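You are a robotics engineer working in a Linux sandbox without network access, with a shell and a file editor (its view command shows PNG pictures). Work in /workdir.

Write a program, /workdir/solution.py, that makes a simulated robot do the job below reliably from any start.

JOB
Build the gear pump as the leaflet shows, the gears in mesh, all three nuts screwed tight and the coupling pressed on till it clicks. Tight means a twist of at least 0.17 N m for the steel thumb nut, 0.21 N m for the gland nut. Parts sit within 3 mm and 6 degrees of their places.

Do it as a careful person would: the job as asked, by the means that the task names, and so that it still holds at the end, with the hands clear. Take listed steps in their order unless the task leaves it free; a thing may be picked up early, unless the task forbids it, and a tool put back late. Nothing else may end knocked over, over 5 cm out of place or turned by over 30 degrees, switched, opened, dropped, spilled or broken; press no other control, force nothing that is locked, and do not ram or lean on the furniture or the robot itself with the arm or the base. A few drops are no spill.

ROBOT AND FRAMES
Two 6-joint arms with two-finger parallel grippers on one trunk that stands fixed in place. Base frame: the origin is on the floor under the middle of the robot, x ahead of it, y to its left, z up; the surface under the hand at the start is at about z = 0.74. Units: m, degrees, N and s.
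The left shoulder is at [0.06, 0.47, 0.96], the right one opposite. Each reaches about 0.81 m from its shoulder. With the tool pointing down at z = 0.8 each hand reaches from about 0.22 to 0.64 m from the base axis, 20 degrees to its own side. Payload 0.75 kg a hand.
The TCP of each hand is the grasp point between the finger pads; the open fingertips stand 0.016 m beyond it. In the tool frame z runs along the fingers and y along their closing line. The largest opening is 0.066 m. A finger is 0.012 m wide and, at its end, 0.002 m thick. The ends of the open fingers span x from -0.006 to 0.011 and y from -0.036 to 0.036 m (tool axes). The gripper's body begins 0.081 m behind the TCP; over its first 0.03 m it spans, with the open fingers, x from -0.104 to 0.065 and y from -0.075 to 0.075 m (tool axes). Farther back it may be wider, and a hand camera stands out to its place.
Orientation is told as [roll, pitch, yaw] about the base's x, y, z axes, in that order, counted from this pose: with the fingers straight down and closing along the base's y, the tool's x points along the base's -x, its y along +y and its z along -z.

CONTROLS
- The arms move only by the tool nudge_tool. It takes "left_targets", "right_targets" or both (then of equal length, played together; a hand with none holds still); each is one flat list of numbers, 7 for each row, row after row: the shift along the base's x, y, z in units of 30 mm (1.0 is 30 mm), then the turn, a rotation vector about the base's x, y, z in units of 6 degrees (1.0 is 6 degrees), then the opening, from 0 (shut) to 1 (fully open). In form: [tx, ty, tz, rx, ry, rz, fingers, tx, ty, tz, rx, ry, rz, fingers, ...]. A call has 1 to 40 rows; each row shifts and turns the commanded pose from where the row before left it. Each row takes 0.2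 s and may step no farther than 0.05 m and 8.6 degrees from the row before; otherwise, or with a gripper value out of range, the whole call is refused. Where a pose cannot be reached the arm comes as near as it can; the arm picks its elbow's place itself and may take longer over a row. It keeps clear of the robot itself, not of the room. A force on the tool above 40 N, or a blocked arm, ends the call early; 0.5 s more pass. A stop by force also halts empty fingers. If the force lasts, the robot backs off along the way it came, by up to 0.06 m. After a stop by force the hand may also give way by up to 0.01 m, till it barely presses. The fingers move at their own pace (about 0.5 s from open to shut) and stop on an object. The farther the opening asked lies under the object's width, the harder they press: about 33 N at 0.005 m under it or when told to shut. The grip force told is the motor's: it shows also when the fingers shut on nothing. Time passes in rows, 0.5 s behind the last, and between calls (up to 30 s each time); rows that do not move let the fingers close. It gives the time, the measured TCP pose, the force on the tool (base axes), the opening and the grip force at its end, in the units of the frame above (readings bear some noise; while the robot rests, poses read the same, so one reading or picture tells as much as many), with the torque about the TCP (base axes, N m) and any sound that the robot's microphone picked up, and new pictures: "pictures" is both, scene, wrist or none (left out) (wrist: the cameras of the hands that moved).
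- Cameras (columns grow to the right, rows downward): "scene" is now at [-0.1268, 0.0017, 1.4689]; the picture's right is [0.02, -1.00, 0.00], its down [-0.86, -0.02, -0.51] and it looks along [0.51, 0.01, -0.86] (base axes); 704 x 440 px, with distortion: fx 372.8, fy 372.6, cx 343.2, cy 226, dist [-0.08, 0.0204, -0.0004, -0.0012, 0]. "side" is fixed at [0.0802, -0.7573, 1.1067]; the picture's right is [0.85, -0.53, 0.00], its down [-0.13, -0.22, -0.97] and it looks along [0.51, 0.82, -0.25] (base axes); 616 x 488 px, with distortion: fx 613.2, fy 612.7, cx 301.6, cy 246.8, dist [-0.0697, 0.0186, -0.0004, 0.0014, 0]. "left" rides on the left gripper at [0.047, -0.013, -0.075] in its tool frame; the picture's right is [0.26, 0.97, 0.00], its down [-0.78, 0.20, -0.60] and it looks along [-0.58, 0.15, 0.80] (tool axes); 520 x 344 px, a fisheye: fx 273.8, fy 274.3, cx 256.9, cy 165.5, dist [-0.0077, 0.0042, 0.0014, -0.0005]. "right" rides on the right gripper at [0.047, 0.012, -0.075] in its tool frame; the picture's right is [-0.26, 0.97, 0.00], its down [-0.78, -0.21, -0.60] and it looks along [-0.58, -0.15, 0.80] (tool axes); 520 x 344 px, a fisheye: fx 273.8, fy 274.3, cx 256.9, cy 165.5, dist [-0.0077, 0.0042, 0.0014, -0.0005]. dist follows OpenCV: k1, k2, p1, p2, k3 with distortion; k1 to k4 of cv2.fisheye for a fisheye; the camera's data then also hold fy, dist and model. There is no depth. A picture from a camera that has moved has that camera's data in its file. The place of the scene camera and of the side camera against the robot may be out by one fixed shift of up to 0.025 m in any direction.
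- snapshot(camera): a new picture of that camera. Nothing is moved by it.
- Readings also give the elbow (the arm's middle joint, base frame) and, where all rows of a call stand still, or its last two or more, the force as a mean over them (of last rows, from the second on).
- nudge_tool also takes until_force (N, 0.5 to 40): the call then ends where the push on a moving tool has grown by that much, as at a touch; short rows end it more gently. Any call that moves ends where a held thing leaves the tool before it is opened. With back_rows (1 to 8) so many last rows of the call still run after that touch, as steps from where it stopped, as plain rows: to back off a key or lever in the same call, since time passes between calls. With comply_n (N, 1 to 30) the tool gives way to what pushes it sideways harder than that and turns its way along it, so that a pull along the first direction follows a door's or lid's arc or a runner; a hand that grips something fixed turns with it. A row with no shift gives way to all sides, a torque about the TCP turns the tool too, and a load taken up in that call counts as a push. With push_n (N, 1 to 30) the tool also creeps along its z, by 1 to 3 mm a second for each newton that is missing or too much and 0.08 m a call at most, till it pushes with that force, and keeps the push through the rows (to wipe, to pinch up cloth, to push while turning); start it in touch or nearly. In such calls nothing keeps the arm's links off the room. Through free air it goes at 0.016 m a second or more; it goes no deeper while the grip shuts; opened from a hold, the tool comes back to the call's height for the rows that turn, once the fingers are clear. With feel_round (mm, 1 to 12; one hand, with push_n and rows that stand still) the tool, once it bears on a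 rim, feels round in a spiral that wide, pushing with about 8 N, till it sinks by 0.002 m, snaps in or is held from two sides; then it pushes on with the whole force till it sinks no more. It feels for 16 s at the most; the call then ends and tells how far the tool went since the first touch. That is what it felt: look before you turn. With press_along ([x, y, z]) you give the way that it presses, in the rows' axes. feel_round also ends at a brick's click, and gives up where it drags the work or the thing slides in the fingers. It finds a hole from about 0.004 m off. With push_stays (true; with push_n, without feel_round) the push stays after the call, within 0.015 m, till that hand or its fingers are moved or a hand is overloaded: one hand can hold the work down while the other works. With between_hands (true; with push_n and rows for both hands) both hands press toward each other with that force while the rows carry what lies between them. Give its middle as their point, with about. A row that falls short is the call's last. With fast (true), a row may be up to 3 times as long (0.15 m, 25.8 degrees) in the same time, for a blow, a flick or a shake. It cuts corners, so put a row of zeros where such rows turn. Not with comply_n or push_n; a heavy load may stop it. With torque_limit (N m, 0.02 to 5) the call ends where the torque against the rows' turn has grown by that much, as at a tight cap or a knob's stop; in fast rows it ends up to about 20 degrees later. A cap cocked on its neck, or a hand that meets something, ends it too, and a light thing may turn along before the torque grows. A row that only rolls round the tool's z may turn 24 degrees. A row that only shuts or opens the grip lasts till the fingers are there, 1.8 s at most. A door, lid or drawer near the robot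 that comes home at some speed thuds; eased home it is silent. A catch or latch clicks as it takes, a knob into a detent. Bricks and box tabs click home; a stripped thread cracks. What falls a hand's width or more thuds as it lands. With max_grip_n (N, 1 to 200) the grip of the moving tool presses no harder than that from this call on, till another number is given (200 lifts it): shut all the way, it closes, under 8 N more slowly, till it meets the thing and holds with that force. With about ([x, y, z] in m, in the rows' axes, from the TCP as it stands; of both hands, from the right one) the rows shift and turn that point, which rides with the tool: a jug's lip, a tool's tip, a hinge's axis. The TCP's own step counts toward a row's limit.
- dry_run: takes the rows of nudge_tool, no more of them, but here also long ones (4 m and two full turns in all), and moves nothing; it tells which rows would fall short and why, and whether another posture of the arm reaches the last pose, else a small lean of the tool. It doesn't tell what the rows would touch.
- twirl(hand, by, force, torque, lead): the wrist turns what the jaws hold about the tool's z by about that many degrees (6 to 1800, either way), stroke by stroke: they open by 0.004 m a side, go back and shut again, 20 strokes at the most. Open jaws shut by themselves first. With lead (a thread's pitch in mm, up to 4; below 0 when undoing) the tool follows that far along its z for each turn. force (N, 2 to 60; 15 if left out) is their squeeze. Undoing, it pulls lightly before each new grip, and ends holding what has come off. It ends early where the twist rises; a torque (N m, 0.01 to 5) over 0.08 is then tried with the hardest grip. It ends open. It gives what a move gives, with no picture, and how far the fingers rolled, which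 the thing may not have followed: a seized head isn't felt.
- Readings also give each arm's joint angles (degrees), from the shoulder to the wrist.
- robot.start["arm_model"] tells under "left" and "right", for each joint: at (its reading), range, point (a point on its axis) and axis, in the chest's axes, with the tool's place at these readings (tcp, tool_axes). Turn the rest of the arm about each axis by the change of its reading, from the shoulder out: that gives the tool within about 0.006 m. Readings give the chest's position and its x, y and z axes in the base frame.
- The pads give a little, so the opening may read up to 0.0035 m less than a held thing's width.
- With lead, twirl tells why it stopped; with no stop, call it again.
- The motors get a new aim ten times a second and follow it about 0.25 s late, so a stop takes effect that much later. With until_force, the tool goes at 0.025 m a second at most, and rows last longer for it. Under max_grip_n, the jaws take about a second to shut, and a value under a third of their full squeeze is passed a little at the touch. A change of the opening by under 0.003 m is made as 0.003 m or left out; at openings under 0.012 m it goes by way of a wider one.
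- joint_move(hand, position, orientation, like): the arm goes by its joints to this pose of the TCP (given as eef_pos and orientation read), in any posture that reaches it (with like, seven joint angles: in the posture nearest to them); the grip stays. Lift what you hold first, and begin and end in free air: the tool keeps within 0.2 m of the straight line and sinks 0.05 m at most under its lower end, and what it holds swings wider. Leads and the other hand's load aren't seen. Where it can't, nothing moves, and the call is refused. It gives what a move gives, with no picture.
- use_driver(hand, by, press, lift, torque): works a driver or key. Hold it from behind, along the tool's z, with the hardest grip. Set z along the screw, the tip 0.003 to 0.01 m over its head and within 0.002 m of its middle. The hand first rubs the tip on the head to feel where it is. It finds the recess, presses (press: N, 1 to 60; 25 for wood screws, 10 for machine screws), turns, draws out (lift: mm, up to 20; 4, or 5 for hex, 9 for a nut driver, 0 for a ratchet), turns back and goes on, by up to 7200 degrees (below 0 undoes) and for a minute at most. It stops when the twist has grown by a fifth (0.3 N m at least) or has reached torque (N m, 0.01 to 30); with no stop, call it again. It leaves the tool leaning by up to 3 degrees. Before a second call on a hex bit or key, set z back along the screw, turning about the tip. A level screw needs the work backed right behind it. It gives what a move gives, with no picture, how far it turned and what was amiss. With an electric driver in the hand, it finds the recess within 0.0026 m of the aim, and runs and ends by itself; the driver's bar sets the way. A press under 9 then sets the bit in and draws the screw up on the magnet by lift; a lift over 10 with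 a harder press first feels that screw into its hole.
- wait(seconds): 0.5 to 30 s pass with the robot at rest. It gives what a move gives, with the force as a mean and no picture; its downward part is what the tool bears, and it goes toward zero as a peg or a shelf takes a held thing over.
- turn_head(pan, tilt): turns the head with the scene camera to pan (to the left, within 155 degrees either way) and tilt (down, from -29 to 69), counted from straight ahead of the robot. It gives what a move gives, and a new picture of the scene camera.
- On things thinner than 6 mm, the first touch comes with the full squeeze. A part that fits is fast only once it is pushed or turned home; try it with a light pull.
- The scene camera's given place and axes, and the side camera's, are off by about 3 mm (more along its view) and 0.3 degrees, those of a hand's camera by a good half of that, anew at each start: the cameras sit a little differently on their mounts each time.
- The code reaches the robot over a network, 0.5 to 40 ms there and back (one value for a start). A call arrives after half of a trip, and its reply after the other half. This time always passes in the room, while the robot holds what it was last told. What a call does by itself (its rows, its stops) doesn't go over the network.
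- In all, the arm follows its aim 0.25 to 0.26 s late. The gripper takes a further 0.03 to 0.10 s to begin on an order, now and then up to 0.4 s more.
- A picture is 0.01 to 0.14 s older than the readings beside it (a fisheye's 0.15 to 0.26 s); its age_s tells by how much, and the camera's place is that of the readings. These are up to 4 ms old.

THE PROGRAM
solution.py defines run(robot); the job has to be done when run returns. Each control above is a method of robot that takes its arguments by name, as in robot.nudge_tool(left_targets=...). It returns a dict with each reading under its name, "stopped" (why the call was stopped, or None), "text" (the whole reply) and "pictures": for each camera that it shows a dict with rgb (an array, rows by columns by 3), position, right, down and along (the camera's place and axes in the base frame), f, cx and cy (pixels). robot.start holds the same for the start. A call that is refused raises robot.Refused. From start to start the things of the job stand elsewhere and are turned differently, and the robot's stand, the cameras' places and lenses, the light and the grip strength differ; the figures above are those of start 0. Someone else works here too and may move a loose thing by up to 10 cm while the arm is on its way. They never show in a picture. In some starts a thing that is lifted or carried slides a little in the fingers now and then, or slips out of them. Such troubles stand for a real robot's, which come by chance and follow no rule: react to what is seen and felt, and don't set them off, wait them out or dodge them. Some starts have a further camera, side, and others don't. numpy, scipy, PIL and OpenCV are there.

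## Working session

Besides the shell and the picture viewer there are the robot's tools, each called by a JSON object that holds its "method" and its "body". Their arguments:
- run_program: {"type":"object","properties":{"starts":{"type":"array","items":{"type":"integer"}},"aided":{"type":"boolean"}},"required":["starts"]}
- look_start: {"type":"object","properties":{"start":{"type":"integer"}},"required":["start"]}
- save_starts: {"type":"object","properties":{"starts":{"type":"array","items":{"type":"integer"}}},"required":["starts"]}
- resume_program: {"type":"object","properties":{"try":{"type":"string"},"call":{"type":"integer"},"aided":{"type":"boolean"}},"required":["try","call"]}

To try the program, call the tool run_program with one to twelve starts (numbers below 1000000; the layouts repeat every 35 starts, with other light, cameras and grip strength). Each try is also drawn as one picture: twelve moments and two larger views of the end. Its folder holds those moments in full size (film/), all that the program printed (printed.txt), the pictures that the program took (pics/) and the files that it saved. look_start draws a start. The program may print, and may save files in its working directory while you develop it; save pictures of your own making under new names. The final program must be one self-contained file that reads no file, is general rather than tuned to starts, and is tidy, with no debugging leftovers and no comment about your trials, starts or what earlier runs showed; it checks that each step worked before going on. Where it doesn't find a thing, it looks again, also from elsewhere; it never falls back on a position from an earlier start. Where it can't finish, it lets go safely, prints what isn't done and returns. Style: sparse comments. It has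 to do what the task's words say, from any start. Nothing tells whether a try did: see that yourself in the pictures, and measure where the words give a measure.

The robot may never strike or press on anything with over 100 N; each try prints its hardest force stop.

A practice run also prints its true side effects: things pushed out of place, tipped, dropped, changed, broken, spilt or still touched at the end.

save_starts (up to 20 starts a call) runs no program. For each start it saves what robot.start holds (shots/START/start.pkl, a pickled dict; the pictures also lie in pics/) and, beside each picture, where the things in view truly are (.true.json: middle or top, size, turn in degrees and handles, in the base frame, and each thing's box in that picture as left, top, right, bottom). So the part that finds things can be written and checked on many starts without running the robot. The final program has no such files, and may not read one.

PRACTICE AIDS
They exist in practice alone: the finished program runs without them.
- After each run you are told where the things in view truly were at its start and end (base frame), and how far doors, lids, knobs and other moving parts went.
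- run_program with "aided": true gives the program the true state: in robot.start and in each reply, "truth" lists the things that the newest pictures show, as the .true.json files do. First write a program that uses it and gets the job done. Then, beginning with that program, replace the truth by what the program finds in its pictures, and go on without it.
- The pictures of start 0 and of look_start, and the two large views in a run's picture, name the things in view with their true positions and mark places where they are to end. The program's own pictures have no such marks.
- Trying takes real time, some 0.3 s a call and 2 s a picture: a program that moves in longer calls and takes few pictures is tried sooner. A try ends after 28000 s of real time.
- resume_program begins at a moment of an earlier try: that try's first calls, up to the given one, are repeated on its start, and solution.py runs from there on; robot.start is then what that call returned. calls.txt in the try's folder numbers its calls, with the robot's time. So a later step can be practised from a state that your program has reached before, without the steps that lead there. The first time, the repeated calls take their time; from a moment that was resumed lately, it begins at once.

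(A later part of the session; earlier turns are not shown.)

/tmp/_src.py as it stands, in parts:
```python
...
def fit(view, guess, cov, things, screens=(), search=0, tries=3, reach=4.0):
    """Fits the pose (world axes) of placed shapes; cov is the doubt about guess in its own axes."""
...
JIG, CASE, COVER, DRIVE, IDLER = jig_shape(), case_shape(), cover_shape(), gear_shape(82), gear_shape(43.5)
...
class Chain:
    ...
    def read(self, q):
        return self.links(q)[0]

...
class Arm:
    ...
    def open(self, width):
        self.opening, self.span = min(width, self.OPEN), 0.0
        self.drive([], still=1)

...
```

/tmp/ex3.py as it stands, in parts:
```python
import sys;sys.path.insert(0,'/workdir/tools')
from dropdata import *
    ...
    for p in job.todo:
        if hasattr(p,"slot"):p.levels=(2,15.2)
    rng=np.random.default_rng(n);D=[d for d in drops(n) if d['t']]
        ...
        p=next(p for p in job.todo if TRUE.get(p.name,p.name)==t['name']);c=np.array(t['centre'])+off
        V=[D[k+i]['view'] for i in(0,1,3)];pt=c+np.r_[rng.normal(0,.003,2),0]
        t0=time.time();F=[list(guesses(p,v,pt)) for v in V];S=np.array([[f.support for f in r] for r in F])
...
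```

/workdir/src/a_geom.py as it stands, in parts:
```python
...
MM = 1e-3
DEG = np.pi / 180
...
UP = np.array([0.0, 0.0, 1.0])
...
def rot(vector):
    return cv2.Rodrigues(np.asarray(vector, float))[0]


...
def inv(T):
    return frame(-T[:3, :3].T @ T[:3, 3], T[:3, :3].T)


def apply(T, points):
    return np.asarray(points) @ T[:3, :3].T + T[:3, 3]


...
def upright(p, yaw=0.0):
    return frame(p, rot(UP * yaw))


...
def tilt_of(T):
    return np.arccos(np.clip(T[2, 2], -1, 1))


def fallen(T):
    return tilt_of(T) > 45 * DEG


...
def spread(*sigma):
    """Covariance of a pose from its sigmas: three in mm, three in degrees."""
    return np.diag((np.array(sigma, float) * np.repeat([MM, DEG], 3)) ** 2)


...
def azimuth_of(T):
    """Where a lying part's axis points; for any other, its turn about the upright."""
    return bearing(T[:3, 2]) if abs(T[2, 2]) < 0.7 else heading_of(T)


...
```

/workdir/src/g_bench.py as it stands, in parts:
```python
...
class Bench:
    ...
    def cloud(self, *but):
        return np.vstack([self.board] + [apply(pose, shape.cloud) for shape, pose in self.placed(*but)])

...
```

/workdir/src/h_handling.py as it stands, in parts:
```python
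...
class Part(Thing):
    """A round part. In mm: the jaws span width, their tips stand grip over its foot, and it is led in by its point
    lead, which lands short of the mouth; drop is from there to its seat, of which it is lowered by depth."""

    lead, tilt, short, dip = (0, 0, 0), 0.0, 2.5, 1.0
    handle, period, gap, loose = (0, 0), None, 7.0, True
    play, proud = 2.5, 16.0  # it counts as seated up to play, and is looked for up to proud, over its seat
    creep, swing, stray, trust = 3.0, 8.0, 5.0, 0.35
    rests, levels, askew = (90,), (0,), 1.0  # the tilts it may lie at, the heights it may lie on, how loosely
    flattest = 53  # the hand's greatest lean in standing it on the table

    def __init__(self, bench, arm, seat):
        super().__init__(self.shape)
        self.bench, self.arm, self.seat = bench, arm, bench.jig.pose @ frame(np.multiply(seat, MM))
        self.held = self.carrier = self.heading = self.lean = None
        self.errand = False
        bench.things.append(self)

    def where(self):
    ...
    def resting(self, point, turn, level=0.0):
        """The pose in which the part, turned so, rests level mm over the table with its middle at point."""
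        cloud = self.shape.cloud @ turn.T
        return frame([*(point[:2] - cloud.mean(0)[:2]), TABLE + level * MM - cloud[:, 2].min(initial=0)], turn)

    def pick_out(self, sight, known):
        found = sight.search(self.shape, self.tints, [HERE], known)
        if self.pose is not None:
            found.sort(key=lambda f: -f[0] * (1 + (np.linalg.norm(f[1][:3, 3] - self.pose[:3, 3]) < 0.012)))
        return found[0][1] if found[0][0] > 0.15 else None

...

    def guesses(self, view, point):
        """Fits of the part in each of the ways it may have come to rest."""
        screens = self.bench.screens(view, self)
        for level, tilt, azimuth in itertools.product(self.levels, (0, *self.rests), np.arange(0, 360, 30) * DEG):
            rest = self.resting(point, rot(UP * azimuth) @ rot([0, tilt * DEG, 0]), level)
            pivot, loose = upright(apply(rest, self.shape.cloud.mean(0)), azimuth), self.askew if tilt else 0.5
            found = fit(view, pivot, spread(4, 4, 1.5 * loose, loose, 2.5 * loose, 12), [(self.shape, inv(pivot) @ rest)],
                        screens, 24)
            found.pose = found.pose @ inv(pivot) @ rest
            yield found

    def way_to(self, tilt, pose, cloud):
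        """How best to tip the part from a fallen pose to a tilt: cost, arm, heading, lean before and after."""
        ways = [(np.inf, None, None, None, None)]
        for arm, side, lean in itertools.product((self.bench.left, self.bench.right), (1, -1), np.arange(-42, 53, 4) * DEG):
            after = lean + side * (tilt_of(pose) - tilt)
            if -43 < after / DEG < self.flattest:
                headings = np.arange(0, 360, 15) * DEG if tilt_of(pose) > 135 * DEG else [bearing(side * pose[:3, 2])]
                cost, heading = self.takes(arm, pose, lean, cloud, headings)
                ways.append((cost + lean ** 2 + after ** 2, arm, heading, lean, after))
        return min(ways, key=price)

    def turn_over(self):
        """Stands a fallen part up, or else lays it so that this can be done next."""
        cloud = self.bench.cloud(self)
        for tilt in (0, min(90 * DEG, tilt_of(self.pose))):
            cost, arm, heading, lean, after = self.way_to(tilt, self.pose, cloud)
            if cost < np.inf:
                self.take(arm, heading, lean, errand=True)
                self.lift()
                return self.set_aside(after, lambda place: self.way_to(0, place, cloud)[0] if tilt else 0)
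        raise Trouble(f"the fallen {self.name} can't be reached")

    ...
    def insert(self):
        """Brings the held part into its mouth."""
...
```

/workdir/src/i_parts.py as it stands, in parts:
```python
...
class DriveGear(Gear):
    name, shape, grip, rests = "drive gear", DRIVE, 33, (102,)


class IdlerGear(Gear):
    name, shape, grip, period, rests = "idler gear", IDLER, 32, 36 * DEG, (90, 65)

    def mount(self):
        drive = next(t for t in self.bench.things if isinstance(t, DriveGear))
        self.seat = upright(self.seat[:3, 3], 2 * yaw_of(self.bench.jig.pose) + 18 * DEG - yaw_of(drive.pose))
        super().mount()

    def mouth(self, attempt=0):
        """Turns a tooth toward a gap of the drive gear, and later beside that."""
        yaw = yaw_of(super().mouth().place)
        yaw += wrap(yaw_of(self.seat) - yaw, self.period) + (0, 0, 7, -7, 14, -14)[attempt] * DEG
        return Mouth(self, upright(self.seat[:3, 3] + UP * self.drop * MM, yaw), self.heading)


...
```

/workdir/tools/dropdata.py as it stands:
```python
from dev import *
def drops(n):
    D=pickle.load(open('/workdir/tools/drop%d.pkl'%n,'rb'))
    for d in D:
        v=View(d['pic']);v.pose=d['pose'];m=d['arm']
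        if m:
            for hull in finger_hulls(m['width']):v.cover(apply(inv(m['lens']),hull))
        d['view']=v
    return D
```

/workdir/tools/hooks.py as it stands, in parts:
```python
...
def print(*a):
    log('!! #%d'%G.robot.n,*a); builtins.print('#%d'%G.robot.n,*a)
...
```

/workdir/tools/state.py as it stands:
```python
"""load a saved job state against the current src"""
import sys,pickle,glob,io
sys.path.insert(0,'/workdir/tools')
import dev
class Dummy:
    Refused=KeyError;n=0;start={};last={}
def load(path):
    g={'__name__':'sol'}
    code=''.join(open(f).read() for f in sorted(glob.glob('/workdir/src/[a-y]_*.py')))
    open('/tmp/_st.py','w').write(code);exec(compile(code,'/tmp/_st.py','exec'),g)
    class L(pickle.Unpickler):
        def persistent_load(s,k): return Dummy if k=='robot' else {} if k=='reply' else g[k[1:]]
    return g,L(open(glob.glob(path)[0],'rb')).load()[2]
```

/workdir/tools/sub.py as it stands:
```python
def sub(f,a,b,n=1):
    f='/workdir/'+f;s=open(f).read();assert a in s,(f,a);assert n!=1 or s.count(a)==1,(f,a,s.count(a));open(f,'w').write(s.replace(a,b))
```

{"method": "run_program", "body": {"starts": [2,6,10,15,19,24], "aided": true}}

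```text
start 2: the program ran to its end; ended at 1371 s after 636 calls; force stops 1, the hardest at 40 N; side effects: none; picture: runs/052_start2/film.png
truly, at the start (base frame, m): dowel pin middle [0.585, 0.25, 0.76], turned -90.0 degrees; dowel pin middle [0.585, 0.202, 0.76], turned -90.0 degrees; carbon bush middle [0.459, 0.083, 0.747], turned -53.0 degrees; carbon bush middle [0.53, 0.208, 0.747], turned -87.0 degrees; gear case middle [0.513, -0.19, 0.748], turned -94.0 degrees; drive gear middle [0.585, 0.364, 0.785], turned -79.0 degrees; idler gear middle [0.585, 0.304, 0.766], turned -79.0 degrees; pump cover middle [0.65, -0.183, 0.752], turned -86.0 degrees; shaft seal middle [0.451, 0.297, 0.747], turned -87.0 degrees; steel thumb nut middle [0.412, -0.001, 0.75], turned -94.0 degrees; steel thumb nut middle [0.371, -0.17, 0.75], turned -62.0 degrees; gland nut middle [0.409, -0.269, 0.75], turned -129.0 degrees; shaft coupling middle [0.403, 0.265, 0.752], turned -78.0 degrees
truly, at the end (base frame, m): dowel pin middle [0.585, 0.25, 0.76], turned -90.0 degrees; dowel pin middle [0.585, 0.202, 0.76], turned -90.0 degrees; carbon bush middle [0.463, 0.08, 0.747], turned -46.0 degrees; carbon bush middle [0.531, 0.21, 0.748], turned -55.0 degrees; gear case middle [0.513, -0.19, 0.748], turned -94.0 degrees; drive gear middle [0.377, 0.328, 0.751], turned 113.0 degrees; idler gear middle [0.585, 0.304, 0.766], turned -79.0 degrees; pump cover middle [0.65, -0.183, 0.752], turned -86.0 degrees; shaft seal middle [0.451, 0.297, 0.747], turned -87.0 degrees; steel thumb nut middle [0.416, 0.007, 0.75], turned 76.0 degrees; steel thumb nut middle [0.37, -0.173, 0.75], turned -139.0 degrees; gland nut middle [0.409, -0.269, 0.75],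 turned -129.0 degrees; shaft coupling middle [0.403, 0.265, 0.752], turned -78.0 degrees
#286 drive gear the left hand has caught something else
#347 drive gear the drive gear isn't made out
#388 drive gear stopped in row 4 (left hand): the force on the tool passed its limit at 40 N (the readings are from after the stop); the commanded pose is now the measured one
#395 drive gear the left hand holds nothing
#398 FAILED drive gear
#447 RECOVERED thumb nut TRUE at [-203. -201.] foot 50 tilt 0 yaw -62.0 | mine-true [
#564 RECOVERED thumb nut TRUE at [-160.  -27.] foot 55 tilt 1 yaw 75.0 | mine-true [1
#623 RECOVERED bush TRUE at [-117.   54.] foot 51 tilt 0 yaw -48.0 | mine-true [
#636 not done: bush, bush, dowel pin, dowel pin, gear case, drive gear, idler gear, cover, thumb nut, thumb nut, seal, gland nut, coupling

start 6: the program ran to its end; ended at 1092 s after 553 calls; force stops 0; side effects: none; picture: runs/052_start6/film.png
truly, at the start (base frame, m): dowel pin middle [0.585, 0.25, 0.76], turned -90.0 degrees; dowel pin middle [0.585, 0.202, 0.76], turned -90.0 degrees; carbon bush middle [0.507, 0.135, 0.747], turned -82.0 degrees; carbon bush middle [0.438, 0.111, 0.747], turned -80.0 degrees; gear case middle [0.506, -0.133, 0.748], turned -101.0 degrees; drive gear middle [0.585, 0.364, 0.785], turned -79.0 degrees; idler gear middle [0.585, 0.304, 0.766], turned -79.0 degrees; pump cover middle [0.649, -0.207, 0.752], turned -78.0 degrees; shaft seal middle [0.392, 0.286, 0.747], turned -119.0 degrees; steel thumb nut middle [0.361, -0.031, 0.75], turned -57.0 degrees; steel thumb nut middle [0.392, -0.114, 0.75], turned -70.0 degrees; gland nut middle [0.388, -0.273, 0.75], turned -59.0 degrees; shaft coupling middle [0.436, 0.256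, 0.752], turned -57.0 degrees
truly, at the end (base frame, m): dowel pin middle [0.585, 0.25, 0.76], turned -90.0 degrees; dowel pin middle [0.585, 0.202, 0.76], turned -90.0 degrees; carbon bush middle [0.507, 0.135, 0.747], turned -82.0 degrees; carbon bush middle [0.438, 0.111, 0.747], turned -80.0 degrees; gear case middle [0.506, -0.133, 0.748], turned -101.0 degrees; drive gear middle [0.585, 0.364, 0.785], turned -79.0 degrees; idler gear middle [0.487, 0.321, 0.762], turned 129.0 degrees; pump cover middle [0.649, -0.207, 0.752], turned -78.0 degrees; shaft seal middle [0.392, 0.286, 0.747], turned -119.0 degrees; steel thumb nut middle [0.354, -0.024, 0.75], turned -69.0 degrees; steel thumb nut middle [0.383, -0.113, 0.75], turned 92.0 degrees; gland nut middle [0.293, -0.023, 0.75], turned -104.0 degrees; shaft coupling middle [0.436, 0.256, 0.752], turned -57.0 degrees
#94 idler gear the left hand holds nothing
#207 RECOVERED idler gear TRUE at [-89. 292.] foot 52 tilt 0 yaw 142.0 | mine-true [-0
#308 RECOVERED thumb nut TRUE at [-224.  -55.] foot 49 tilt 0 yaw -75.0 | mine-true [
#409 RECOVERED thumb nut TRUE at [-190. -144.] foot 51 tilt 0 yaw 106.0 | mine-true [
#540 RECOVERED gland nut TRUE at [-278.  -54.] foot 52 tilt 0 yaw -90.0 | mine-true [
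#553 not done: bush, bush, dowel pin, dowel pin, gear case, drive gear, idler gear, cover, thumb nut, thumb nut, seal, gland nut, coupling

start 10: the program ran to its end; ended at 1134 s after 547 calls; force stops 0; side effects: none; picture: runs/052_start10/film.png
truly, at the start (base frame, m): dowel pin middle [0.585, 0.25, 0.76], turned -90.0 degrees; dowel pin middle [0.585, 0.202, 0.76], turned -90.0 degrees; carbon bush middle [0.425, 0.181, 0.747], turned -69.0 degrees; carbon bush middle [0.514, 0.181, 0.747], turned -65.0 degrees; gear case middle [0.513, -0.196, 0.748], turned -105.0 degrees; drive gear middle [0.585, 0.364, 0.785], turned -79.0 degrees; idler gear middle [0.585, 0.304, 0.766], turned -79.0 degrees; pump cover middle [0.674, -0.137, 0.752], turned -97.0 degrees; shaft seal middle [0.505, 0.219, 0.747], turned -78.0 degrees; steel thumb nut middle [0.452, -0.041, 0.75], turned -65.0 degrees; steel thumb nut middle [0.431, -0.123, 0.75], turned -105.0 degrees; gland nut middle [0.312, -0.16, 0.75], turned -74.0 degrees; shaft coupling middle [0.431, 0.33, 0.752], turned -87.0 degrees
truly, at the end (base frame, m): dowel pin middle [0.585, 0.25, 0.76], turned -90.0 degrees; dowel pin middle [0.585, 0.202, 0.76], turned -90.0 degrees; carbon bush middle [0.425, 0.181, 0.747], turned -69.0 degrees; carbon bush middle [0.514, 0.181, 0.747], turned -65.0 degrees; gear case middle [0.513, -0.196, 0.748], turned -105.0 degrees; drive gear middle [0.566, 0.474, 0.751], turned -72.0 degrees; idler gear middle [0.585, 0.304, 0.766], turned -79.0 degrees; pump cover middle [0.674, -0.137, 0.752], turned -97.0 degrees; shaft seal middle [0.505, 0.219, 0.747], turned -78.0 degrees; steel thumb nut middle [0.458, -0.04, 0.75], turned -57.0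 degrees; steel thumb nut middle [0.399, 0.019, 0.75], turned -110.0 degrees; gland nut middle [0.312, -0.16, 0.75], turned -74.0 degrees; shaft coupling middle [0.434, 0.335, 0.752], turned -21.0 degrees
#77 drive gear the drive gear isn't made out
#95 drive gear the drive gear isn't made out
#113 drive gear the drive gear isn't made out
#131 drive gear the drive gear isn't made out
#131 FAILED drive gear
#182 RECOVERED thumb nut TRUE at [-123.  -71.] foot 51 tilt 0 yaw -65.0 | mine-true [
#318 thumb nut the thumb nut isn't where it was
#435 RECOVERED thumb nut TRUE at [-176.  -10.] foot 53 tilt 0 yaw -105.0 | mine-true 
#534 RECOVERED coupling TRUE at [-141.  306.] foot 49 tilt 1 yaw -87.0 | mine-true [
#547 not done: bush, bush, dowel pin, dowel pin, gear case, drive gear, idler gear, cover, thumb nut, thumb nut, seal, gland nut, coupling

start 15: the program ran to its end; ended at 1229 s after 586 calls; force stops 0; side effects: none; picture: runs/052_start15/film.png
truly, at the start (base frame, m): dowel pin middle [0.585, 0.25, 0.76], turned -90.0 degrees; dowel pin middle [0.585, 0.202, 0.76], turned -90.0 degrees; carbon bush middle [0.62, 0.141, 0.747], turned -59.0 degrees; carbon bush middle [0.517, 0.252, 0.747], turned -119.0 degrees; gear case middle [0.504, -0.12, 0.748], turned -85.0 degrees; drive gear middle [0.585, 0.364, 0.785], turned -79.0 degrees; idler gear middle [0.585, 0.304, 0.766], turned -79.0 degrees; pump cover middle [0.628, -0.171, 0.752], turned -127.0 degrees; shaft seal middle [0.398, 0.292, 0.747], turned -68.0 degrees; steel thumb nut middle [0.405, -0.022, 0.75], turned -87.0 degrees; steel thumb nut middle [0.345, -0.097, 0.75], turned -62.0 degrees; gland nut middle [0.533, -0.241, 0.75], turned -81.0 degrees; shaft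 coupling middle [0.389, 0.24, 0.752], turned -104.0 degrees
truly, at the end (base frame, m): dowel pin middle [0.585, 0.25, 0.76], turned -90.0 degrees; dowel pin middle [0.585, 0.202, 0.76], turned -90.0 degrees; carbon bush middle [0.62, 0.141, 0.747], turned -59.0 degrees; carbon bush middle [0.517, 0.252, 0.747], turned -119.0 degrees; gear case middle [0.504, -0.12, 0.748], turned -85.0 degrees; drive gear middle [0.486, 0.287, 0.751], turned 2.0 degrees; idler gear middle [0.585, 0.304, 0.766], turned -79.0 degrees; pump cover middle [0.628, -0.171, 0.752], turned -127.0 degrees; shaft seal middle [0.398, 0.292, 0.747], turned -68.0 degrees; steel thumb nut middle [0.406, -0.077, 0.75], turned -122.0 degrees; steel thumb nut middle [0.344, -0.093, 0.75], turned 101.0 degrees; gland nut middle [0.533, -0.241, 0.75], turned -81.0 degrees; shaft coupling middle [0.392, 0.237, 0.752], turned -137.0 degrees
#99 drive gear the left hand holds nothing
#159 drive gear the drive gear isn't made out
#177 drive gear the drive gear isn't made out
#257 drive gear the left hand holds nothing
#260 FAILED drive gear
#350 RECOVERED thumb nut TRUE at [-228. -122.] foot 50 tilt 0 yaw -75.0 | mine-true [
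#395 thumb nut the thumb nut isn't made out
#473 RECOVERED thumb nut TRUE at [-173. -105.] foot 49 tilt 0 yaw -179.0 | mine-true 
#573 RECOVERED coupling TRUE at [-184.  206.] foot 51 tilt 0 yaw -64.0 | mine-true [
#586 not done: bush, bush, dowel pin, dowel pin, gear case, drive gear, idler gear, cover, thumb nut, thumb nut, seal, gland nut, coupling

start 19: the program ran to its end; ended at 1084 s after 564 calls; force stops 0; side effects: none; picture: runs/052_start19/film.png
truly, at the start (base frame, m): dowel pin middle [0.585, 0.25, 0.76], turned -90.0 degrees; dowel pin middle [0.585, 0.202, 0.76], turned -90.0 degrees; carbon bush middle [0.515, 0.189, 0.747], turned -92.0 degrees; carbon bush middle [0.463, 0.187, 0.747], turned -111.0 degrees; gear case middle [0.516, -0.19, 0.748], turned -100.0 degrees; drive gear middle [0.585, 0.364, 0.785], turned -79.0 degrees; idler gear middle [0.585, 0.304, 0.766], turned -79.0 degrees; pump cover middle [0.614, -0.134, 0.752], turned -88.0 degrees; shaft seal middle [0.513, 0.319, 0.747], turned -88.0 degrees; steel thumb nut middle [0.419, -0.052, 0.75], turned -64.0 degrees; steel thumb nut middle [0.347, -0.089, 0.75], turned -86.0 degrees; gland nut middle [0.388, -0.242, 0.75], turned -72.0 degrees; shaft coupling middle [0.432, 0.327, 0.752], turned -57.0 degrees
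truly, at the end (base frame, m): dowel pin middle [0.585, 0.25, 0.76], turned -90.0 degrees; dowel pin middle [0.585, 0.202, 0.76], turned -90.0 degrees; carbon bush middle [0.515, 0.189, 0.747], turned -92.0 degrees; carbon bush middle [0.463, 0.187, 0.747], turned -111.0 degrees; gear case middle [0.516, -0.19, 0.748], turned -100.0 degrees; drive gear middle [0.481, 0.277, 0.781], turned -118.0 degrees; idler gear middle [0.585, 0.304, 0.766], turned -79.0 degrees; pump cover middle [0.614, -0.134, 0.752], turned -88.0 degrees; shaft seal middle [0.513, 0.319, 0.747], turned -88.0 degrees; steel thumb nut middle [0.42, -0.054, 0.75], turned -72.0 degrees; steel thumb nut middle [0.346, -0.089, 0.75], turned 156.0 degrees; gland nut middle [0.388, -0.242, 0.75], turned -72.0 degrees; shaft coupling middle [0.359, 0.336, 0.752], turned -146.0 degrees
#130 RECOVERED drive gear TRUE at [-91. 247.] foot 52 tilt 0 yaw -66.0 | mine-true [-1
#192 RECOVERED thumb nut TRUE at [-155.  -82.] foot 50 tilt 0 yaw -65.0 | mine-true [
#308 RECOVERED thumb nut TRUE at [-227. -117.] foot 51 tilt 0 yaw 150.0 | mine-true [
#440 coupling the coupling isn't where it was
#551 RECOVERED coupling TRUE at [-217.  306.] foot 50 tilt 1 yaw -78.0 | mine-true [
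#564 not done: bush, bush, dowel pin, dowel pin, gear case, drive gear, idler gear, cover, thumb nut, thumb nut, seal, gland nut, coupling

start 24: the program ran to its end; ended at 717 s after 376 calls; force stops 0; side effects: none; picture: runs/052_start24/film.png
truly, at the start (base frame, m): dowel pin middle [0.585, 0.25, 0.76], turned -90.0 degrees; dowel pin middle [0.585, 0.202, 0.76], turned -90.0 degrees; carbon bush middle [0.491, 0.107, 0.747], turned -65.0 degrees; carbon bush middle [0.357, 0.176, 0.747], turned -129.0 degrees; gear case middle [0.5, -0.224, 0.748], turned -89.0 degrees; drive gear middle [0.585, 0.364, 0.785], turned -79.0 degrees; idler gear middle [0.585, 0.304, 0.766], turned -79.0 degrees; pump cover middle [0.613, -0.142, 0.752], turned -124.0 degrees; shaft seal middle [0.465, 0.252, 0.747], turned -98.0 degrees; steel thumb nut middle [0.473, -0.01, 0.75], turned -93.0 degrees; steel thumb nut middle [0.354, -0.067, 0.75], turned -116.0 degrees; gland nut middle [0.427, -0.243, 0.75], turned -59.0 degrees; shaft coupling middle [0.431, 0.33, 0.752], turned -101.0 degrees
truly, at the end (base frame, m): dowel pin middle [0.585, 0.25, 0.76], turned -90.0 degrees; dowel pin middle [0.585, 0.202, 0.76], turned -90.0 degrees; carbon bush middle [0.491, 0.107, 0.747], turned -65.0 degrees; carbon bush middle [0.357, 0.176, 0.747], turned -129.0 degrees; gear case middle [0.5, -0.224, 0.748], turned -89.0 degrees; drive gear middle [0.585, 0.364, 0.785], turned -79.0 degrees; idler gear middle [0.519, 0.269, 0.762], turned 50.0 degrees; pump cover middle [0.613, -0.142, 0.752], turned -124.0 degrees; shaft seal middle [0.465, 0.252, 0.747], turned -98.0 degrees; steel thumb nut middle [0.474, -0.014, 0.75], turned -93.0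 degrees; steel thumb nut middle [0.352, -0.062, 0.75], turned -92.0 degrees; gland nut middle [0.427, -0.243, 0.75], turned -59.0 degrees; shaft coupling middle [0.43, 0.331, 0.752], turned 95.0 degrees
#132 RECOVERED idler gear TRUE at [-55. 240.] foot 52 tilt 179 yaw 55.0 | mine-true [-
#190 RECOVERED thumb nut TRUE at [-223.  -97.] foot 49 tilt 0 yaw -116.0 | mine-true 
#264 RECOVERED thumb nut TRUE at [-102.  -40.] foot 50 tilt 0 yaw -89.0 | mine-true [
#363 RECOVERED coupling TRUE at [-149.  304.] foot 49 tilt 0 yaw 137.0 | mine-true [
#376 not done: bush, bush, dowel pin, dowel pin, gear case, drive gear, idler gear, cover, thumb nut, thumb nut, seal, gland nut, coupling
```

```bash
cd /workdir; for s in 2 6 10 15 19 24; do echo "== $s"; grep -E "EXAMINED|!!|take #|DROP" runs/052_start$s/log.txt | sed 's/| mine-true/|/; s/TRUE at//' | cut -c1-130 | grep -v "^!!.*not done"; done
```

```text
== 2
  take #43 drive gear left heading 61 lean 38 put None [588.8 357.2  10.3]
DROP drive gear 0.012 [568.1 349.8 794.2 -11.5   8.7  11.2]
  EXAMINED #77 drive gear tilt 102 az 31 z 17  [  4. 409.] foot -16 tilt 101 yaw 129.0 | [-1.  -0.2 -2.1]
  take #77 drive gear left heading -149 lean 6 put None [548.1 411.1  22.6]
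  EXAMINED #116 drive gear tilt 102 az 39 z 17  [-57. 329.] foot -16 tilt 101 yaw 137.0 | [-0.3 -0.2 -2.6]
  take #116 drive gear left heading -141 lean 6 put None [490.9 326.7  27.8]
  EXAMINED #155 drive gear tilt 102 az 29 z 17  [-74. 313.] foot -16 tilt 101 yaw 127.0 | [-0.7 -0.7 -1.9]
  take #155 drive gear left heading -151 lean 6 put None [469.5 316.2  20.5]
  EXAMINED #195 drive gear tilt 101 az 30 z 18  [-104.  328.] foot -16 tilt 101 yaw 128.0 | [-0.6 -0.8 -1.1]
  take #195 drive gear left heading -150 lean 6 put None [440.1 330.1  21.9]
  EXAMINED #236 drive gear tilt 102 az -60 z 17  [-138.  312.] foot -16 tilt 101 yaw 37.0 | [ 0.1 -0.2 -2. ]
  take #236 drive gear left heading -60 lean -6 put None [421.4 369.2 -43. ]
  EXAMINED #275 drive gear tilt 101 az 30 z 17  [-147.  326.] foot -16 tilt 101 yaw 128.0 | [-0.3 -0.9 -1.6]
  take #275 drive gear left heading -150 lean 6 put None [397.2 328.4  21.5]
!! #286 drive gear the left hand has caught something else
  EXAMINED #307 drive gear tilt 101 az 28 z 18  [-147.  325.] foot -16 tilt 101 yaw 127.0 | [-0.4 -0.7 -1. ]
  take #307 drive gear left heading -152 lean 6 put None [396.7 328.3  20.4]
!! #347 drive gear the drive gear isn't made out
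  EXAMINED #365 drive gear tilt 99 az 96 z 15  [-184.  297.] foot -16 tilt 101 yaw 23.0 | [-5.5 38.4 -2. ]
  take #365 drive gear left heading 96 lean -38 put None [393.6 318.5  66.9]
!! #388 drive gear stopped in row 4 (left hand): the force on the tool passed its limit at 40 N (the readings are from after the s
!! #395 drive gear the left hand holds nothing
!! #398 FAILED drive gear
  take #398 thumb nut left heading -90 lean 45 put None [420.   -8.5   0. ]
DROP thumb nut 45 [413.1   0.2 748.3  45.1   0.1   0. ]
  EXAMINED #433 thumb nut tilt 0 az -35 z 0  [-204. -200.] foot 0 tilt 0 yaw -62.0 | [ 1.6  1.4 -0.1]
  take #433 thumb nut right heading -28 lean 42 put 21 [ 376.2 -175.6  -34.6]
!! #447 RECOVERED thumb nut  [-203. -201.] foot 50 tilt 0 yaw -62.0 | [
  EXAMINED #472 thumb nut tilt 71 az -84 z 7  [-163.  -34.] foot -6 tilt 71 yaw -126.0 | [-0.4 -0.  -0.2]
  take #472 thumb nut left heading 10 lean 45 put None [414.3  -1.8 -71.9]
DROP thumb nut 40 [412.3  -9.8 751.2 -14.2  33.9 -94.8]
  EXAMINED #509 thumb nut tilt 72 az -85 z 6  [-162.  -31.] foot -8 tilt 73 yaw -159.0 | [ 0.3  0.9 -0.6]
  take #509 thumb nut right heading -85 lean -26 put None [416.2   2.1 -72.8]
  EXAMINED #550 thumb nut tilt 1 az 121 z 0  [-161.  -25.] foot 0 tilt 0 yaw 75.0 | [-0.6 -0.3 -0.1]
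  take #550 thumb nut left heading 13 lean 38 put -13 [417.1  -2.5 121. ]
!! #564 RECOVERED thumb nut  [-160.  -27.] foot 55 tilt 1 yaw 75.0 | [1
  take #574 bush left heading 30 lean 45 put None [534. 200.   0.]
DROP bush 60 [525.2 196.  754.4 -29.9  51.6  -0.3]
  EXAMINED #609 bush tilt 0 az 148 z -0  [-116.   53.] foot 0 tilt 0 yaw -53.0 | [-0.4  0.2 -0.5]
  take #609 bush left heading 28 lean 42 put -25 [462.4  76.1 147.9]
!! #623 RECOVERED bush  [-117.   54.] foot 51 tilt 0 yaw -48.0 | [
== 6
  take #43 idler gear left heading 61 lean 45 put None [592.9 311.9   9.9]
DROP idler gear 0.012 [574.1 302.6 791.3 -12.    8.4  10.4]
  EXAMINED #77 idler gear tilt 88 az -156 z 10  [ 75. 299.] foot -6 tilt 90 yaw 115.0 | [ 1.   0.5 -3.5]
  take #77 idler gear left heading -156 lean -26 put None [ 678.6  346.  -115.6]
!! #94 idler gear the left hand holds nothing
  EXAMINED #114 idler gear tilt 89 az 172 z 12  [-113.  327.] foot -4 tilt 90 yaw 83.0 | [-2.5 -0.  -1.8]
  take #114 idler gear left heading -8 lean 2 put None [488.9 362.7 124.3]
  EXAMINED #154 idler gear tilt 90 az 90 z 12  [-85. 314.] foot -6 tilt 90 yaw -180.0 | [ 0. -1. -2.]
  take #154 idler gear left heading 90 lean -34 put None [498.3 330.3  68.8]
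  EXAMINED #193 idler gear tilt 0 az -56 z -1  [-89. 292.] foot 0 tilt 0 yaw 142.0 | [-0.8  0.2 -1.3]
  take #193 idler gear left heading 103 lean 45 put -21 [493.5 330.8 -56.4]
!! #207 RECOVERED idler gear  [-89. 292.] foot 52 tilt 0 yaw 142.0 | [-0
  take #217 thumb nut right heading -10 lean 45 put None [370.5 -22.    0. ]
DROP thumb nut 50 [362.3 -22.8 754.5   8.4  49.   -0.1]
  EXAMINED #254 thumb nut tilt 71 az -10 z 6  [-208.  -65.] foot -8 tilt 73 yaw -83.0 | [ 2.   0.1 -1. ]
  take #254 thumb nut right heading -10 lean -18 put None [366.3 -24.1  -9. ]
  EXAMINED #293 thumb nut tilt 1 az -90 z -0  [-223.  -55.] foot 0 tilt 0 yaw -75.0 | [-0.1  0.2 -0.4]
  take #293 thumb nut right heading 129 lean 42 put 61 [358.3 -15.7 -89.9]
!! #308 RECOVERED thumb nut  [-224.  -55.] foot 49 tilt 0 yaw -75.0 | [
  take #318 thumb nut right heading 110 lean 45 put None [ 402. -106.    0.]
DROP thumb nut 50 [ 400.8 -111.1  754.2  -47.   -17.7   -0.3]
  EXAMINED #353 thumb nut tilt 71 az 109 z 6  [-187. -139.] foot -6 tilt 71 yaw -111.0 | [ 0.7 -0.5 -0.6]
  take #353 thumb nut right heading -71 lean 30 put None [ 397.8 -109.2   93. ]
  EXAMINED #393 thumb nut tilt 1 az 29 z -0  [-192. -144.] foot 0 tilt 0 yaw 106.0 | [ 0.1  0.4 -0.6]
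  take #393 thumb nut left heading -37 lean 38 put -17 [ 389.1 -104.6   28.6]
!! #409 RECOVERED thumb nut  [-190. -144.] foot 51 tilt 0 yaw 106.0 | [
  take #419 gland nut right heading -110 lean 45 put None [ 394.5 -263.5    0. ]
DROP gland nut 60 [ 397.4 -258.7  753.9   56.2  -20.7    0.1]
  EXAMINED #456 gland nut tilt 87 az -105 z 14  [-195. -312.] foot -4 tilt 90 yaw -15.0 | [0.4 0.1 0.1]
  take #456 gland nut right heading -105 lean -38 put None [ 388.1 -263.4  -82. ]
  EXAMINED #497 gland nut tilt 1 az -91 z -1  [-189. -293.] foot 0 tilt 0 yaw -120.0 | [-0.1  0.6 -1. ]
  take #501 gland nut right heading 105 lean 35 put None [ 391.2 -253.5  -90.6]
  take #524 gland nut left heading -137 lean 40 put -24 [301.8 -13.  -61.2]
!! #540 RECOVERED gland nut  [-278.  -54.] foot 52 tilt 0 yaw -90.0 | [
== 10
  take #43 drive gear left heading 61 lean 38 put None [573.1 360.4  10.6]
DROP drive gear 0.012 [557.7 350.8 796.8 -12.1   7.8  10.6]
!! #77 drive gear the drive gear isn't made out
!! #95 drive gear the drive gear isn't made out
!! #113 drive gear the drive gear isn't made out
!! #131 drive gear the drive gear isn't made out
!! #131 FAILED drive gear
  take #131 thumb nut right heading 130 lean 38 put None [ 427.5 -128.5    0. ]
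DROP thumb nut 50 [ 429.  -132.   753.9  -37.8  -32.4    0. ]
  EXAMINED #168 thumb nut tilt 1 az -28 z -0  [-123.  -71.] foot 0 tilt 0 yaw -65.0 | [ 0.8  0.6 -0.4]
  take #168 thumb nut right heading -23 lean 42 put 18 [444.7 -45.4 -28.4]
!! #182 RECOVERED thumb nut  [-123.  -71.] foot 51 tilt 0 yaw -65.0 | [
  EXAMINED #207 thumb nut tilt 70 az 136 z 7  [-149. -150.] foot -6 tilt 71 yaw -130.0 | [-0.5  0.3  0.3]
  take #207 thumb nut right heading 90 lean 38 put None [ 424.8 -131.2  115.2]
DROP thumb nut 50 [ 419.6 -133.3  764.8  -74.8  101.1   73. ]
  EXAMINED #242 thumb nut tilt 90 az 132 z 11  [-144. -152.] foot -5 tilt 90 yaw -137.0 | [ 0.3 -0.5 -0.2]
  take #242 thumb nut right heading 132 lean -38 put None [ 430.5 -134.9   98.7]
  EXAMINED #281 thumb nut tilt 0 az 180 z -0  [-134. -159.] foot 0 tilt 0 yaw 89.0 | [ 1.1  0.  -0.4]
  take #285 thumb nut right heading -29 lean 35 put None [ 434.7 -134.   179.8]
  take #308 thumb nut left heading 8 lean 38 put -16 [331.2   0.5 -18.7]
!! #318 thumb nut the thumb nut isn't where it was
  EXAMINED #336 thumb nut tilt 70 az -13 z 5  [-161.  -30.] foot -6 tilt 71 yaw -108.0 | [ 1.4 -0.3 -1.4]
  take #336 thumb nut left heading 167 lean -14 put -16 [397.9  -3.5 -11.2]
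  EXAMINED #378 thumb nut tilt 71 az -90 z 7  [-174.  -23.] foot -6 tilt 71 yaw 176.0 | [-0.4  0.3  0.6]
  take #378 thumb nut right heading -90 lean -26 put -16 [392.   11.2 -77.1]
  EXAMINED #421 thumb nut tilt 1 az 61 z 0  [-177.   -9.] foot 0 tilt 0 yaw -105.0 | [-0.8 -0.2 -0. ]
  take #421 thumb nut left heading 20 lean 38 put -16 [388.5  15.3  61.4]
!! #435 RECOVERED thumb nut  [-176.  -10.] foot 53 tilt 0 yaw -105.0 | 
  take #445 coupling left heading -130 lean 45 put None [423. 329.   0.]
DROP coupling 50 [422.4 329.4 752.   38.3 -32.4   0.1]
  EXAMINED #481 coupling tilt 91 az -133 z 11  [-151.  289.] foot -5 tilt 90 yaw -44.0 | [-1.3  0.4 -1.2]
  take #481 coupling left heading 47 lean 50 put None [419.7 323.  -98.6]
  EXAMINED #520 coupling tilt 1 az 25 z -1  [-142.  305.] foot 0 tilt 0 yaw -87.0 | [-0.1  0.9 -1.4]
  take #520 coupling left heading 53 lean 40 put -31 [421.4 330.7  24.7]
!! #534 RECOVERED coupling  [-141.  306.] foot 49 tilt 1 yaw -87.0 | [
== 15
  take #43 drive gear left heading -84 lean 38 put None [586.9 381.4  10.3]
DROP drive gear 0.05 [536.  393.5 795.   14.8   0.8  11. ]
  EXAMINED #77 drive gear tilt 91 az 92 z 14  [-36. 289.] foot -14 tilt 101 yaw 40.0 | [-3.1 39.   1.7]
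  take #77 drive gear left heading 92 lean -38 put None [538.6 335.   70.2]
!! #99 drive gear the left hand holds nothing
  EXAMINED #120 drive gear tilt 101 az -128 z 18  [-67. 292.] foot -14 tilt 101 yaw -68.0 | [ 0.1  0.6 -0.1]
  take #120 drive gear left heading 52 lean 6 put None [534.2 371.3 -88.9]
!! #159 drive gear the drive gear isn't made out
!! #177 drive gear the drive gear isn't made out
  EXAMINED #195 drive gear tilt 88 az -127 z 14  [-59. 305.] foot -14 tilt 101 yaw 104.0 | [-25.6 -29.5   4.2]
  take #195 drive gear left heading -127 lean -34 put None [516.1 355.4 -98.5]
  EXAMINED #235 drive gear tilt 94 az 57 z 15  [-86. 256.] foot -14 tilt 101 yaw 121.0 | [19.7 33.3  0.8]
  take #235 drive gear left heading 57 lean -38 put None [488.1 303.   43.6]
!! #257 drive gear the left hand holds nothing
!! #260 FAILED drive gear
  take #260 thumb nut right heading -30 lean 45 put None [346.5 -82.    0. ]
DROP thumb nut 50 [338.6 -77.  754.4  24.8  43.1  -0. ]
  EXAMINED #297 thumb nut tilt 71 az -36 z 7  [-228. -134.] foot -6 tilt 71 yaw -76.0 | [ 0.6  1.2 -0. ]
  take #297 thumb nut right heading -36 lean -30 put None [339.7 -79.1 -31.1]
  EXAMINED #336 thumb nut tilt 0 az -150 z -0  [-230. -123.] foot 0 tilt 0 yaw -75.0 | [ 0.9  1.3 -0.2]
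  take #336 thumb nut right heading 125 lean 42 put 20 [ 345.6  -73.4 -149.5]
!! #350 RECOVERED thumb nut  [-228. -122.] foot 50 tilt 0 yaw -75.0 | [
  take #360 thumb nut left heading -110 lean 45 put None [408.   -5.5   0. ]
DROP thumb nut -1 [406.4  -4.4 759.8  -0.6  -0.1   0.1]
!! #395 thumb nut the thumb nut isn't made out
  EXAMINED #413 thumb nut tilt 90 az 99 z 12  [-169. -102.] foot -3 tilt 90 yaw 10.0 | [ 0.4 -0.1  1.1]
  take #413 thumb nut left heading 99 lean -38 put None [407.8 -63.8  76.2]
  EXAMINED #456 thumb nut tilt 1 az 122 z 0  [-170. -108.] foot 0 tilt 0 yaw -180.0 | [0.5 1.8 0.1]
  take #456 thumb nut left heading -88 lean 38 put -57 [405.3 -58.3 122.2]
!! #473 RECOVERED thumb nut  [-173. -105.] foot 49 tilt 0 yaw -179.0 | 
  take #483 coupling left heading 50 lean 38 put None [388.5 258.5   0. ]
DROP coupling 60 [382.9 252.8 754.9 -46.5  39.1   0.2]
  EXAMINED #518 coupling tilt 91 az 53 z 11  [-184.  220.] foot -2 tilt 90 yaw -36.0 | [ 1.6 -1.  -0.8]
  take #518 coupling left heading 53 lean -38 put None [386.4 257.5  40.9]
  EXAMINED #559 coupling tilt 1 az 62 z -1  [-185.  207.] foot 0 tilt 0 yaw -64.0 | [ 0.9 -0.4 -0.7]
  take #559 coupling left heading -107 lean 40 put -43 [391.7 254.5  61.9]
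!! #573 RECOVERED coupling  [-184.  206.] foot 51 tilt 0 yaw -64.0 | [
== 19
  take #43 drive gear left heading -84 lean 38 put None [584.7 374.3  10.4]
DROP drive gear 0.025 [557.7 384.6 794.6  14.6   0.2  10.7]
  EXAMINED #77 drive gear tilt 100 az -149 z 17  [-73. 328.] foot -16 tilt 101 yaw -50.0 | [-0.7 -1.6 -1.4]
  take #77 drive gear left heading -149 lean -38 put None [ 536.2  387.9 -102.2]
  EXAMINED #116 drive gear tilt 0 az 95 z -0  [-94. 247.] foot 0 tilt 0 yaw -66.0 | [-1.5 -0.1 -0.9]
  take #116 drive gear left heading -98 lean 38 put -56 [480.  287.5  95.3]
!! #130 RECOVERED drive gear  [-91. 247.] foot 52 tilt 0 yaw -66.0 | [-1
  take #140 thumb nut right heading -70 lean 38 put None [349.5 -80.5   0. ]
DROP thumb nut 60 [344.5 -70.3 755.9  55.7  19.6   0.1]
  EXAMINED #178 thumb nut tilt 1 az -119 z 0  [-156.  -82.] foot 0 tilt 0 yaw -64.0 | [0.5 1.4 0. ]
  take #178 thumb nut right heading -22 lean 42 put 21 [ 418.7  -39.8 -119. ]
!! #192 RECOVERED thumb nut  [-155.  -82.] foot 50 tilt 0 yaw -65.0 | [
  EXAMINED #217 thumb nut tilt 90 az -67 z 11  [-226. -125.] foot -3 tilt 90 yaw -156.0 | [0.8 1.  0.4]
  take #217 thumb nut right heading -10 lean 45 put None [345.1 -73.8 -51.8]
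DROP thumb nut 50 [344.8 -84.5 767.2  18.9 140.  -14.5]
  EXAMINED #252 thumb nut tilt 89 az -77 z 11  [-233. -128.] foot -3 tilt 90 yaw -164.0 | [ 1.1 -0.2  0. ]
  take #252 thumb nut right heading 103 lean 46 put None [339.9 -77.4 -59.6]
  EXAMINED #292 thumb nut tilt 1 az 91 z 1  [-228. -116.] foot 0 tilt 0 yaw 150.0 | [0.1 1.7 0.3]
  take #292 thumb nut left heading -111 lean 38 put -61 [346.3 -73.2  90.9]
!! #308 RECOVERED thumb nut  [-227. -117.] foot 51 tilt 0 yaw 150.0 | [
  take #318 coupling left heading -90 lean 45 put None [436.5 341.    0. ]
DROP coupling 50 [433.3 341.4 754.   49.8  -0.1  -0.1]
  EXAMINED #353 coupling tilt 91 az -83 z 11  [-136.  283.] foot -2 tilt 90 yaw 8.0 | [-1.2 -2.4 -1.5]
  take #353 coupling left heading 97 lean -6 put None [436.8 333.4 -63.3]
  EXAMINED #392 coupling tilt 91 az -135 z 11  [-136.  291.] foot -2 tilt 90 yaw -45.0 | [-0.8  0.1 -1.7]
  take #392 coupling left heading 45 lean 50 put None [447.4 340.4 -99.9]
  EXAMINED #432 coupling tilt 0 az -149 z -1  [-124.  305.] foot 0 tilt 0 yaw -107.0 | [-2.  -1.1 -1.2]
  take #432 coupling left heading -92 lean 40 put -56 [ 449.8  344.7 -149. ]
!! #440 coupling the coupling isn't where it was
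  EXAMINED #458 coupling tilt 179 az -66 z 21  [-210.  347.] foot 0 tilt 0 yaw -95.0 | [-1.  -3.2 -3. ]
  take #458 coupling left heading 15 lean -38 put -56 [364.9 384.8  -0.8]
  EXAMINED #498 coupling tilt 91 az -104 z 11  [-215.  302.] foot -4 tilt 90 yaw -15.0 | [-1.9 -1.7 -1.1]
  take #498 coupling left heading -104 lean -38 put -56 [361.8 353.1 -79.1]
  EXAMINED #537 coupling tilt 0 az -178 z -1  [-217.  307.] foot 0 tilt 0 yaw -78.0 | [-1.6 -1.7 -1.1]
  take #537 coupling left heading -98 lean 40 put -56 [ 357.1  346.4 -178.1]
!! #551 RECOVERED coupling  [-217.  306.] foot 50 tilt 1 yaw -78.0 | [
== 24
  take #43 idler gear left heading -91 lean 45 put None [577.5 318.3  10.3]
DROP idler gear 0.05 [527.6 330.1 794.2  14.4  -0.9  12. ]
  EXAMINED #77 idler gear tilt 56 az 90 z 4  [-42. 249.] foot -13 tilt 124 yaw 59.0 | [0.6 1.6 0.7]
  take #77 idler gear left heading -90 lean 22 put None [526.  277.1  81.5]
  EXAMINED #118 idler gear tilt 0 az 180 z 1  [-56. 240.] foot 0 tilt 180 yaw 55.0 | [1.7 3.1 0.1]
  take #118 idler gear left heading 78 lean 45 put -66 [513.2 287.2 179.9]
!! #132 RECOVERED idler gear  [-55. 240.] foot 52 tilt 179 yaw 55.0 | [-
  take #143 thumb nut left heading -10 lean 45 put None [468.   5.   0.]
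DROP thumb nut -1 [465.    4.1 758.6  -0.   -0.1  -0.3]
  EXAMINED #176 thumb nut tilt 1 az -150 z -0  [-221.  -97.] foot 0 tilt 0 yaw -116.0 | [ 0.7  0.3 -0.7]
  take #176 thumb nut right heading 126 lean 42 put 57 [ 347.   -52.6 -149.9]
!! #190 RECOVERED thumb nut  [-223.  -97.] foot 49 tilt 0 yaw -116.0 | 
  EXAMINED #215 thumb nut tilt 1 az 118 z -0  [-102.  -39.] foot 0 tilt 0 yaw -90.0 | [ 0.4  0.6 -0.2]
  take #215 thumb nut right heading 30 lean 38 put None [465.9   5.6 118.4]
DROP thumb nut -1 [466.9   4.8 759.2   0.1  -0.2 118.6]
  EXAMINED #248 thumb nut tilt 1 az 30 z -0  [-102.  -40.] foot 0 tilt 0 yaw -89.0 | [ 0.3  1.1 -0.2]
  take #248 thumb nut left heading -86 lean 38 put -61 [465.6   5.1  30.4]
!! #264 RECOVERED thumb nut  [-102.  -40.] foot 50 tilt 0 yaw -89.0 | [
  take #274 coupling left heading -110 lean 45 put None [426. 350.   0.]
DROP coupling 60 [429.  352.7 756.5  57.1 -21.   -0. ]
  EXAMINED #309 coupling tilt 91 az -113 z 12  [-148.  293.] foot -5 tilt 90 yaw -23.0 | [-0.5  0.5  0.3]
  take #309 coupling left heading 67 lean 50 put None [423.7 348.6 -85.1]
  EXAMINED #349 coupling tilt 1 az 62 z -1  [-150.  304.] foot 0 tilt 0 yaw 137.0 | [-0.6 -0.2 -0.7]
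  take #349 coupling left heading -93 lean 40 put -52 [416.9 348.   62.2]
!! #363 RECOVERED coupling  [-149.  304.] foot 49 tilt 0 yaw 137.0 | [
```

```bash
cd /workdir; cat > /tmp/e3.py <<'E'
import sys;sys.path.insert(0,'/workdir/tools')
from sub import sub
sub('src/h_handling.py','''        for level, tilt, azimuth in itertools.product(self.levels, (0, *self.rests), np.arange(0, 360, 30) * DEG):
            rest = self.resting(point, rot(UP * azimuth) @ rot([0, tilt * DEG, 0]), level)
            pivot, loose = upright(apply(rest, self.shape.cloud.mean(0)), azimuth), self.askew if tilt else 0.5
            found = fit(view, pivot, spread(4, 4, 1.5 * loose, loose, 2.5 * loose, 12), [(self.shape, inv(pivot) @ rest)],
                        screens, 24)
            found.pose = found.pose @ inv(pivot) @ rest
            yield found
''','''        for level, tilt in itertools.product(self.levels, (0, *self.rests)):
            loose = self.askew if tilt % 180 else 0.5
            cov = spread(4, 4, 1.5 * loose, loose, 2.5 * loose, 12)
            for azimuth in np.multiply(range(0, 360, self.turns) if tilt % 180 else range(0, 36, 9), DEG):
                rest = self.resting(point, rot(UP * azimuth) @ rot([0, tilt * DEG, 0]), level)
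                pivot = upright(apply(rest, self.shape.cloud.mean(0)), azimuth)
                found = fit(view, pivot, cov, [(self.shape, inv(pivot) @ rest)], screens, 24)
                found.pose = found.pose @ inv(pivot) @ rest
                yield found
''')
sub('src/h_handling.py','''    flattest = 53  # the hand's greatest lean in standing it on the table
''','''    turns, flattest = 30, 53  # the step between its guessed directions, the hand's greatest lean in standing it up
''')
sub('src/h_handling.py','for tilt in (0, min(90 * DEG, tilt_of(self.pose))):','for tilt in (0, 90 * DEG if inverted(self.pose) else tilt_of(self.pose)):')
sub('src/h_handling.py','if tilt_of(pose) > 135 * DEG else','if inverted(pose) else')
sub('src/a_geom.py','''    return tilt_of(T) > 45 * DEG
''','''    return tilt_of(T) > 30 * DEG


def inverted(T):
    return tilt_of(T) > 150 * DEG
''')
sub('src/a_geom.py','if abs(T[2, 2]) < 0.7 else','if fallen(T) and not inverted(T) else')
sub('src/i_parts.py','name, shape, grip, rests = "drive gear", DRIVE, 33, (102,)','name, shape, grip, rests, turns = "drive gear", DRIVE, 33, (102,), 9')
sub('src/i_parts.py','36 * DEG, (90, 65)','36 * DEG, (47, 68, 90, 124, 180)')
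E
python3 /tmp/e3.py
python3 - <<'E'
s=open('/tmp/ex3.py').read()
a=s.index('def guesses');b=s.index('kinds=')
s=s[:a]+'guesses=lambda p,v,pt:p.guesses(v,pt)\n'+s[b:]
s=s.replace('p.levels=(2,15.2)','p.levels=(0,4,15.2)')
s=s.replace("V=[D[k+i]","""if 'gear' in t['name']:
            sc=drops(n)[0]['view'];sc.pose=sc.pose;q=p.pick_out(g['Survey'](sc),[])
            print('pick',q is not None and ((apply(q,p.shape.cloud.mean(0))-c)/MM).round());c0=c
            if q is not None:c=apply(q,p.shape.cloud.mean(0))
        V=[D[k+i]""").replace("pt=c+np.r_[rng.normal(0,.003,2),0]","pt=c+np.r_[rng.normal(0,.003,2),0]*('gear' not in t['name'])")
open('/workdir/tools/exam.py','w').write(s)
E
(python3 tools/exam.py gear 14 33 > /tmp/g1.txt &  python3 tools/exam.py gear 27 > /tmp/g2.txt; wait); cat /tmp/g1.txt /tmp/g2.txt
```

```text
pick [ -5. -20.  19.]
14 rive gear true tilt 101 | tilt 102 az [86. 84. 85.] [0.73 0.58 0.8 ] [-0.7 -0.3 -1.1] | alt tilt 101 az -80 [0.44 0.5  0.48] 87s
pick [-119.   49.    5.]
14 dler gear true tilt 90 | tilt 102 az [90. 89. 87.] [0.   0.03 0.84] [-114.2   49.7   -0. ] | alt tilt 78 az -93 [0.   0.   0.81] 35s
pick [-10.  40.   5.]
33 dler gear true tilt 90 | tilt 2 az [-167. -176. -176.] [0.56 0.64 0.55] [-10.7  37.9   6.3] | alt tilt 179 az 5 [0.47 0.46 0.45] 85s
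pick [ 11. -16.  19.]
27 rive gear true tilt 101 | tilt 102 az [144. 141. 144.] [0.43 0.71 0.66] [ 2.5 -6.1 -5.1] | alt tilt 103 az -28 [0.46 0.36 0.41] 81s
pick [-15.  47.   2.]
27 dler gear true tilt 47 | tilt 100 az [142. 149. 158.] [0.83 0.4  0.77] [-13.2  51.6  -5.3] | alt tilt 81 az -38 [0.8  0.42 0.74] 93s
```

```bash
cd /workdir; sed -i "s/            if q is not None:c=/            if q is not None and 'drive' in t['name']:c=/" tools/exam.py; (python3 tools/exam.py idler 14 33 > /tmp/g1.txt &  python3 tools/exam.py idler 27 > /tmp/g2.txt; wait); cat /tmp/g1.txt /tmp/g2.txt
```

```text
pick [-119.   49.    5.]
14 dler gear true tilt 90 | tilt 90 az [-53. -53. -54.] [0.65 0.72 0.7 ] [-0.3 -0.3 -1.4] | alt tilt 89 az 127 [0.68 0.7  0.61] 101s
pick [-10.  40.   5.]
33 dler gear true tilt 90 | tilt 90 az [-120. -120. -121.] [0.58 0.4  0.66] [-2.2 -0.2 -0.6] | alt tilt 92 az 59 [0.57 0.41 0.64] 69s
pick [-15.  47.   2.]
27 dler gear true tilt 47 | tilt 44 az [ 5. 10.  6.] [0.6  0.69 0.74] [ 0.2  1.9 -3.2] | alt tilt 128 az -171 [0.7  0.63 0.42] 103s
```

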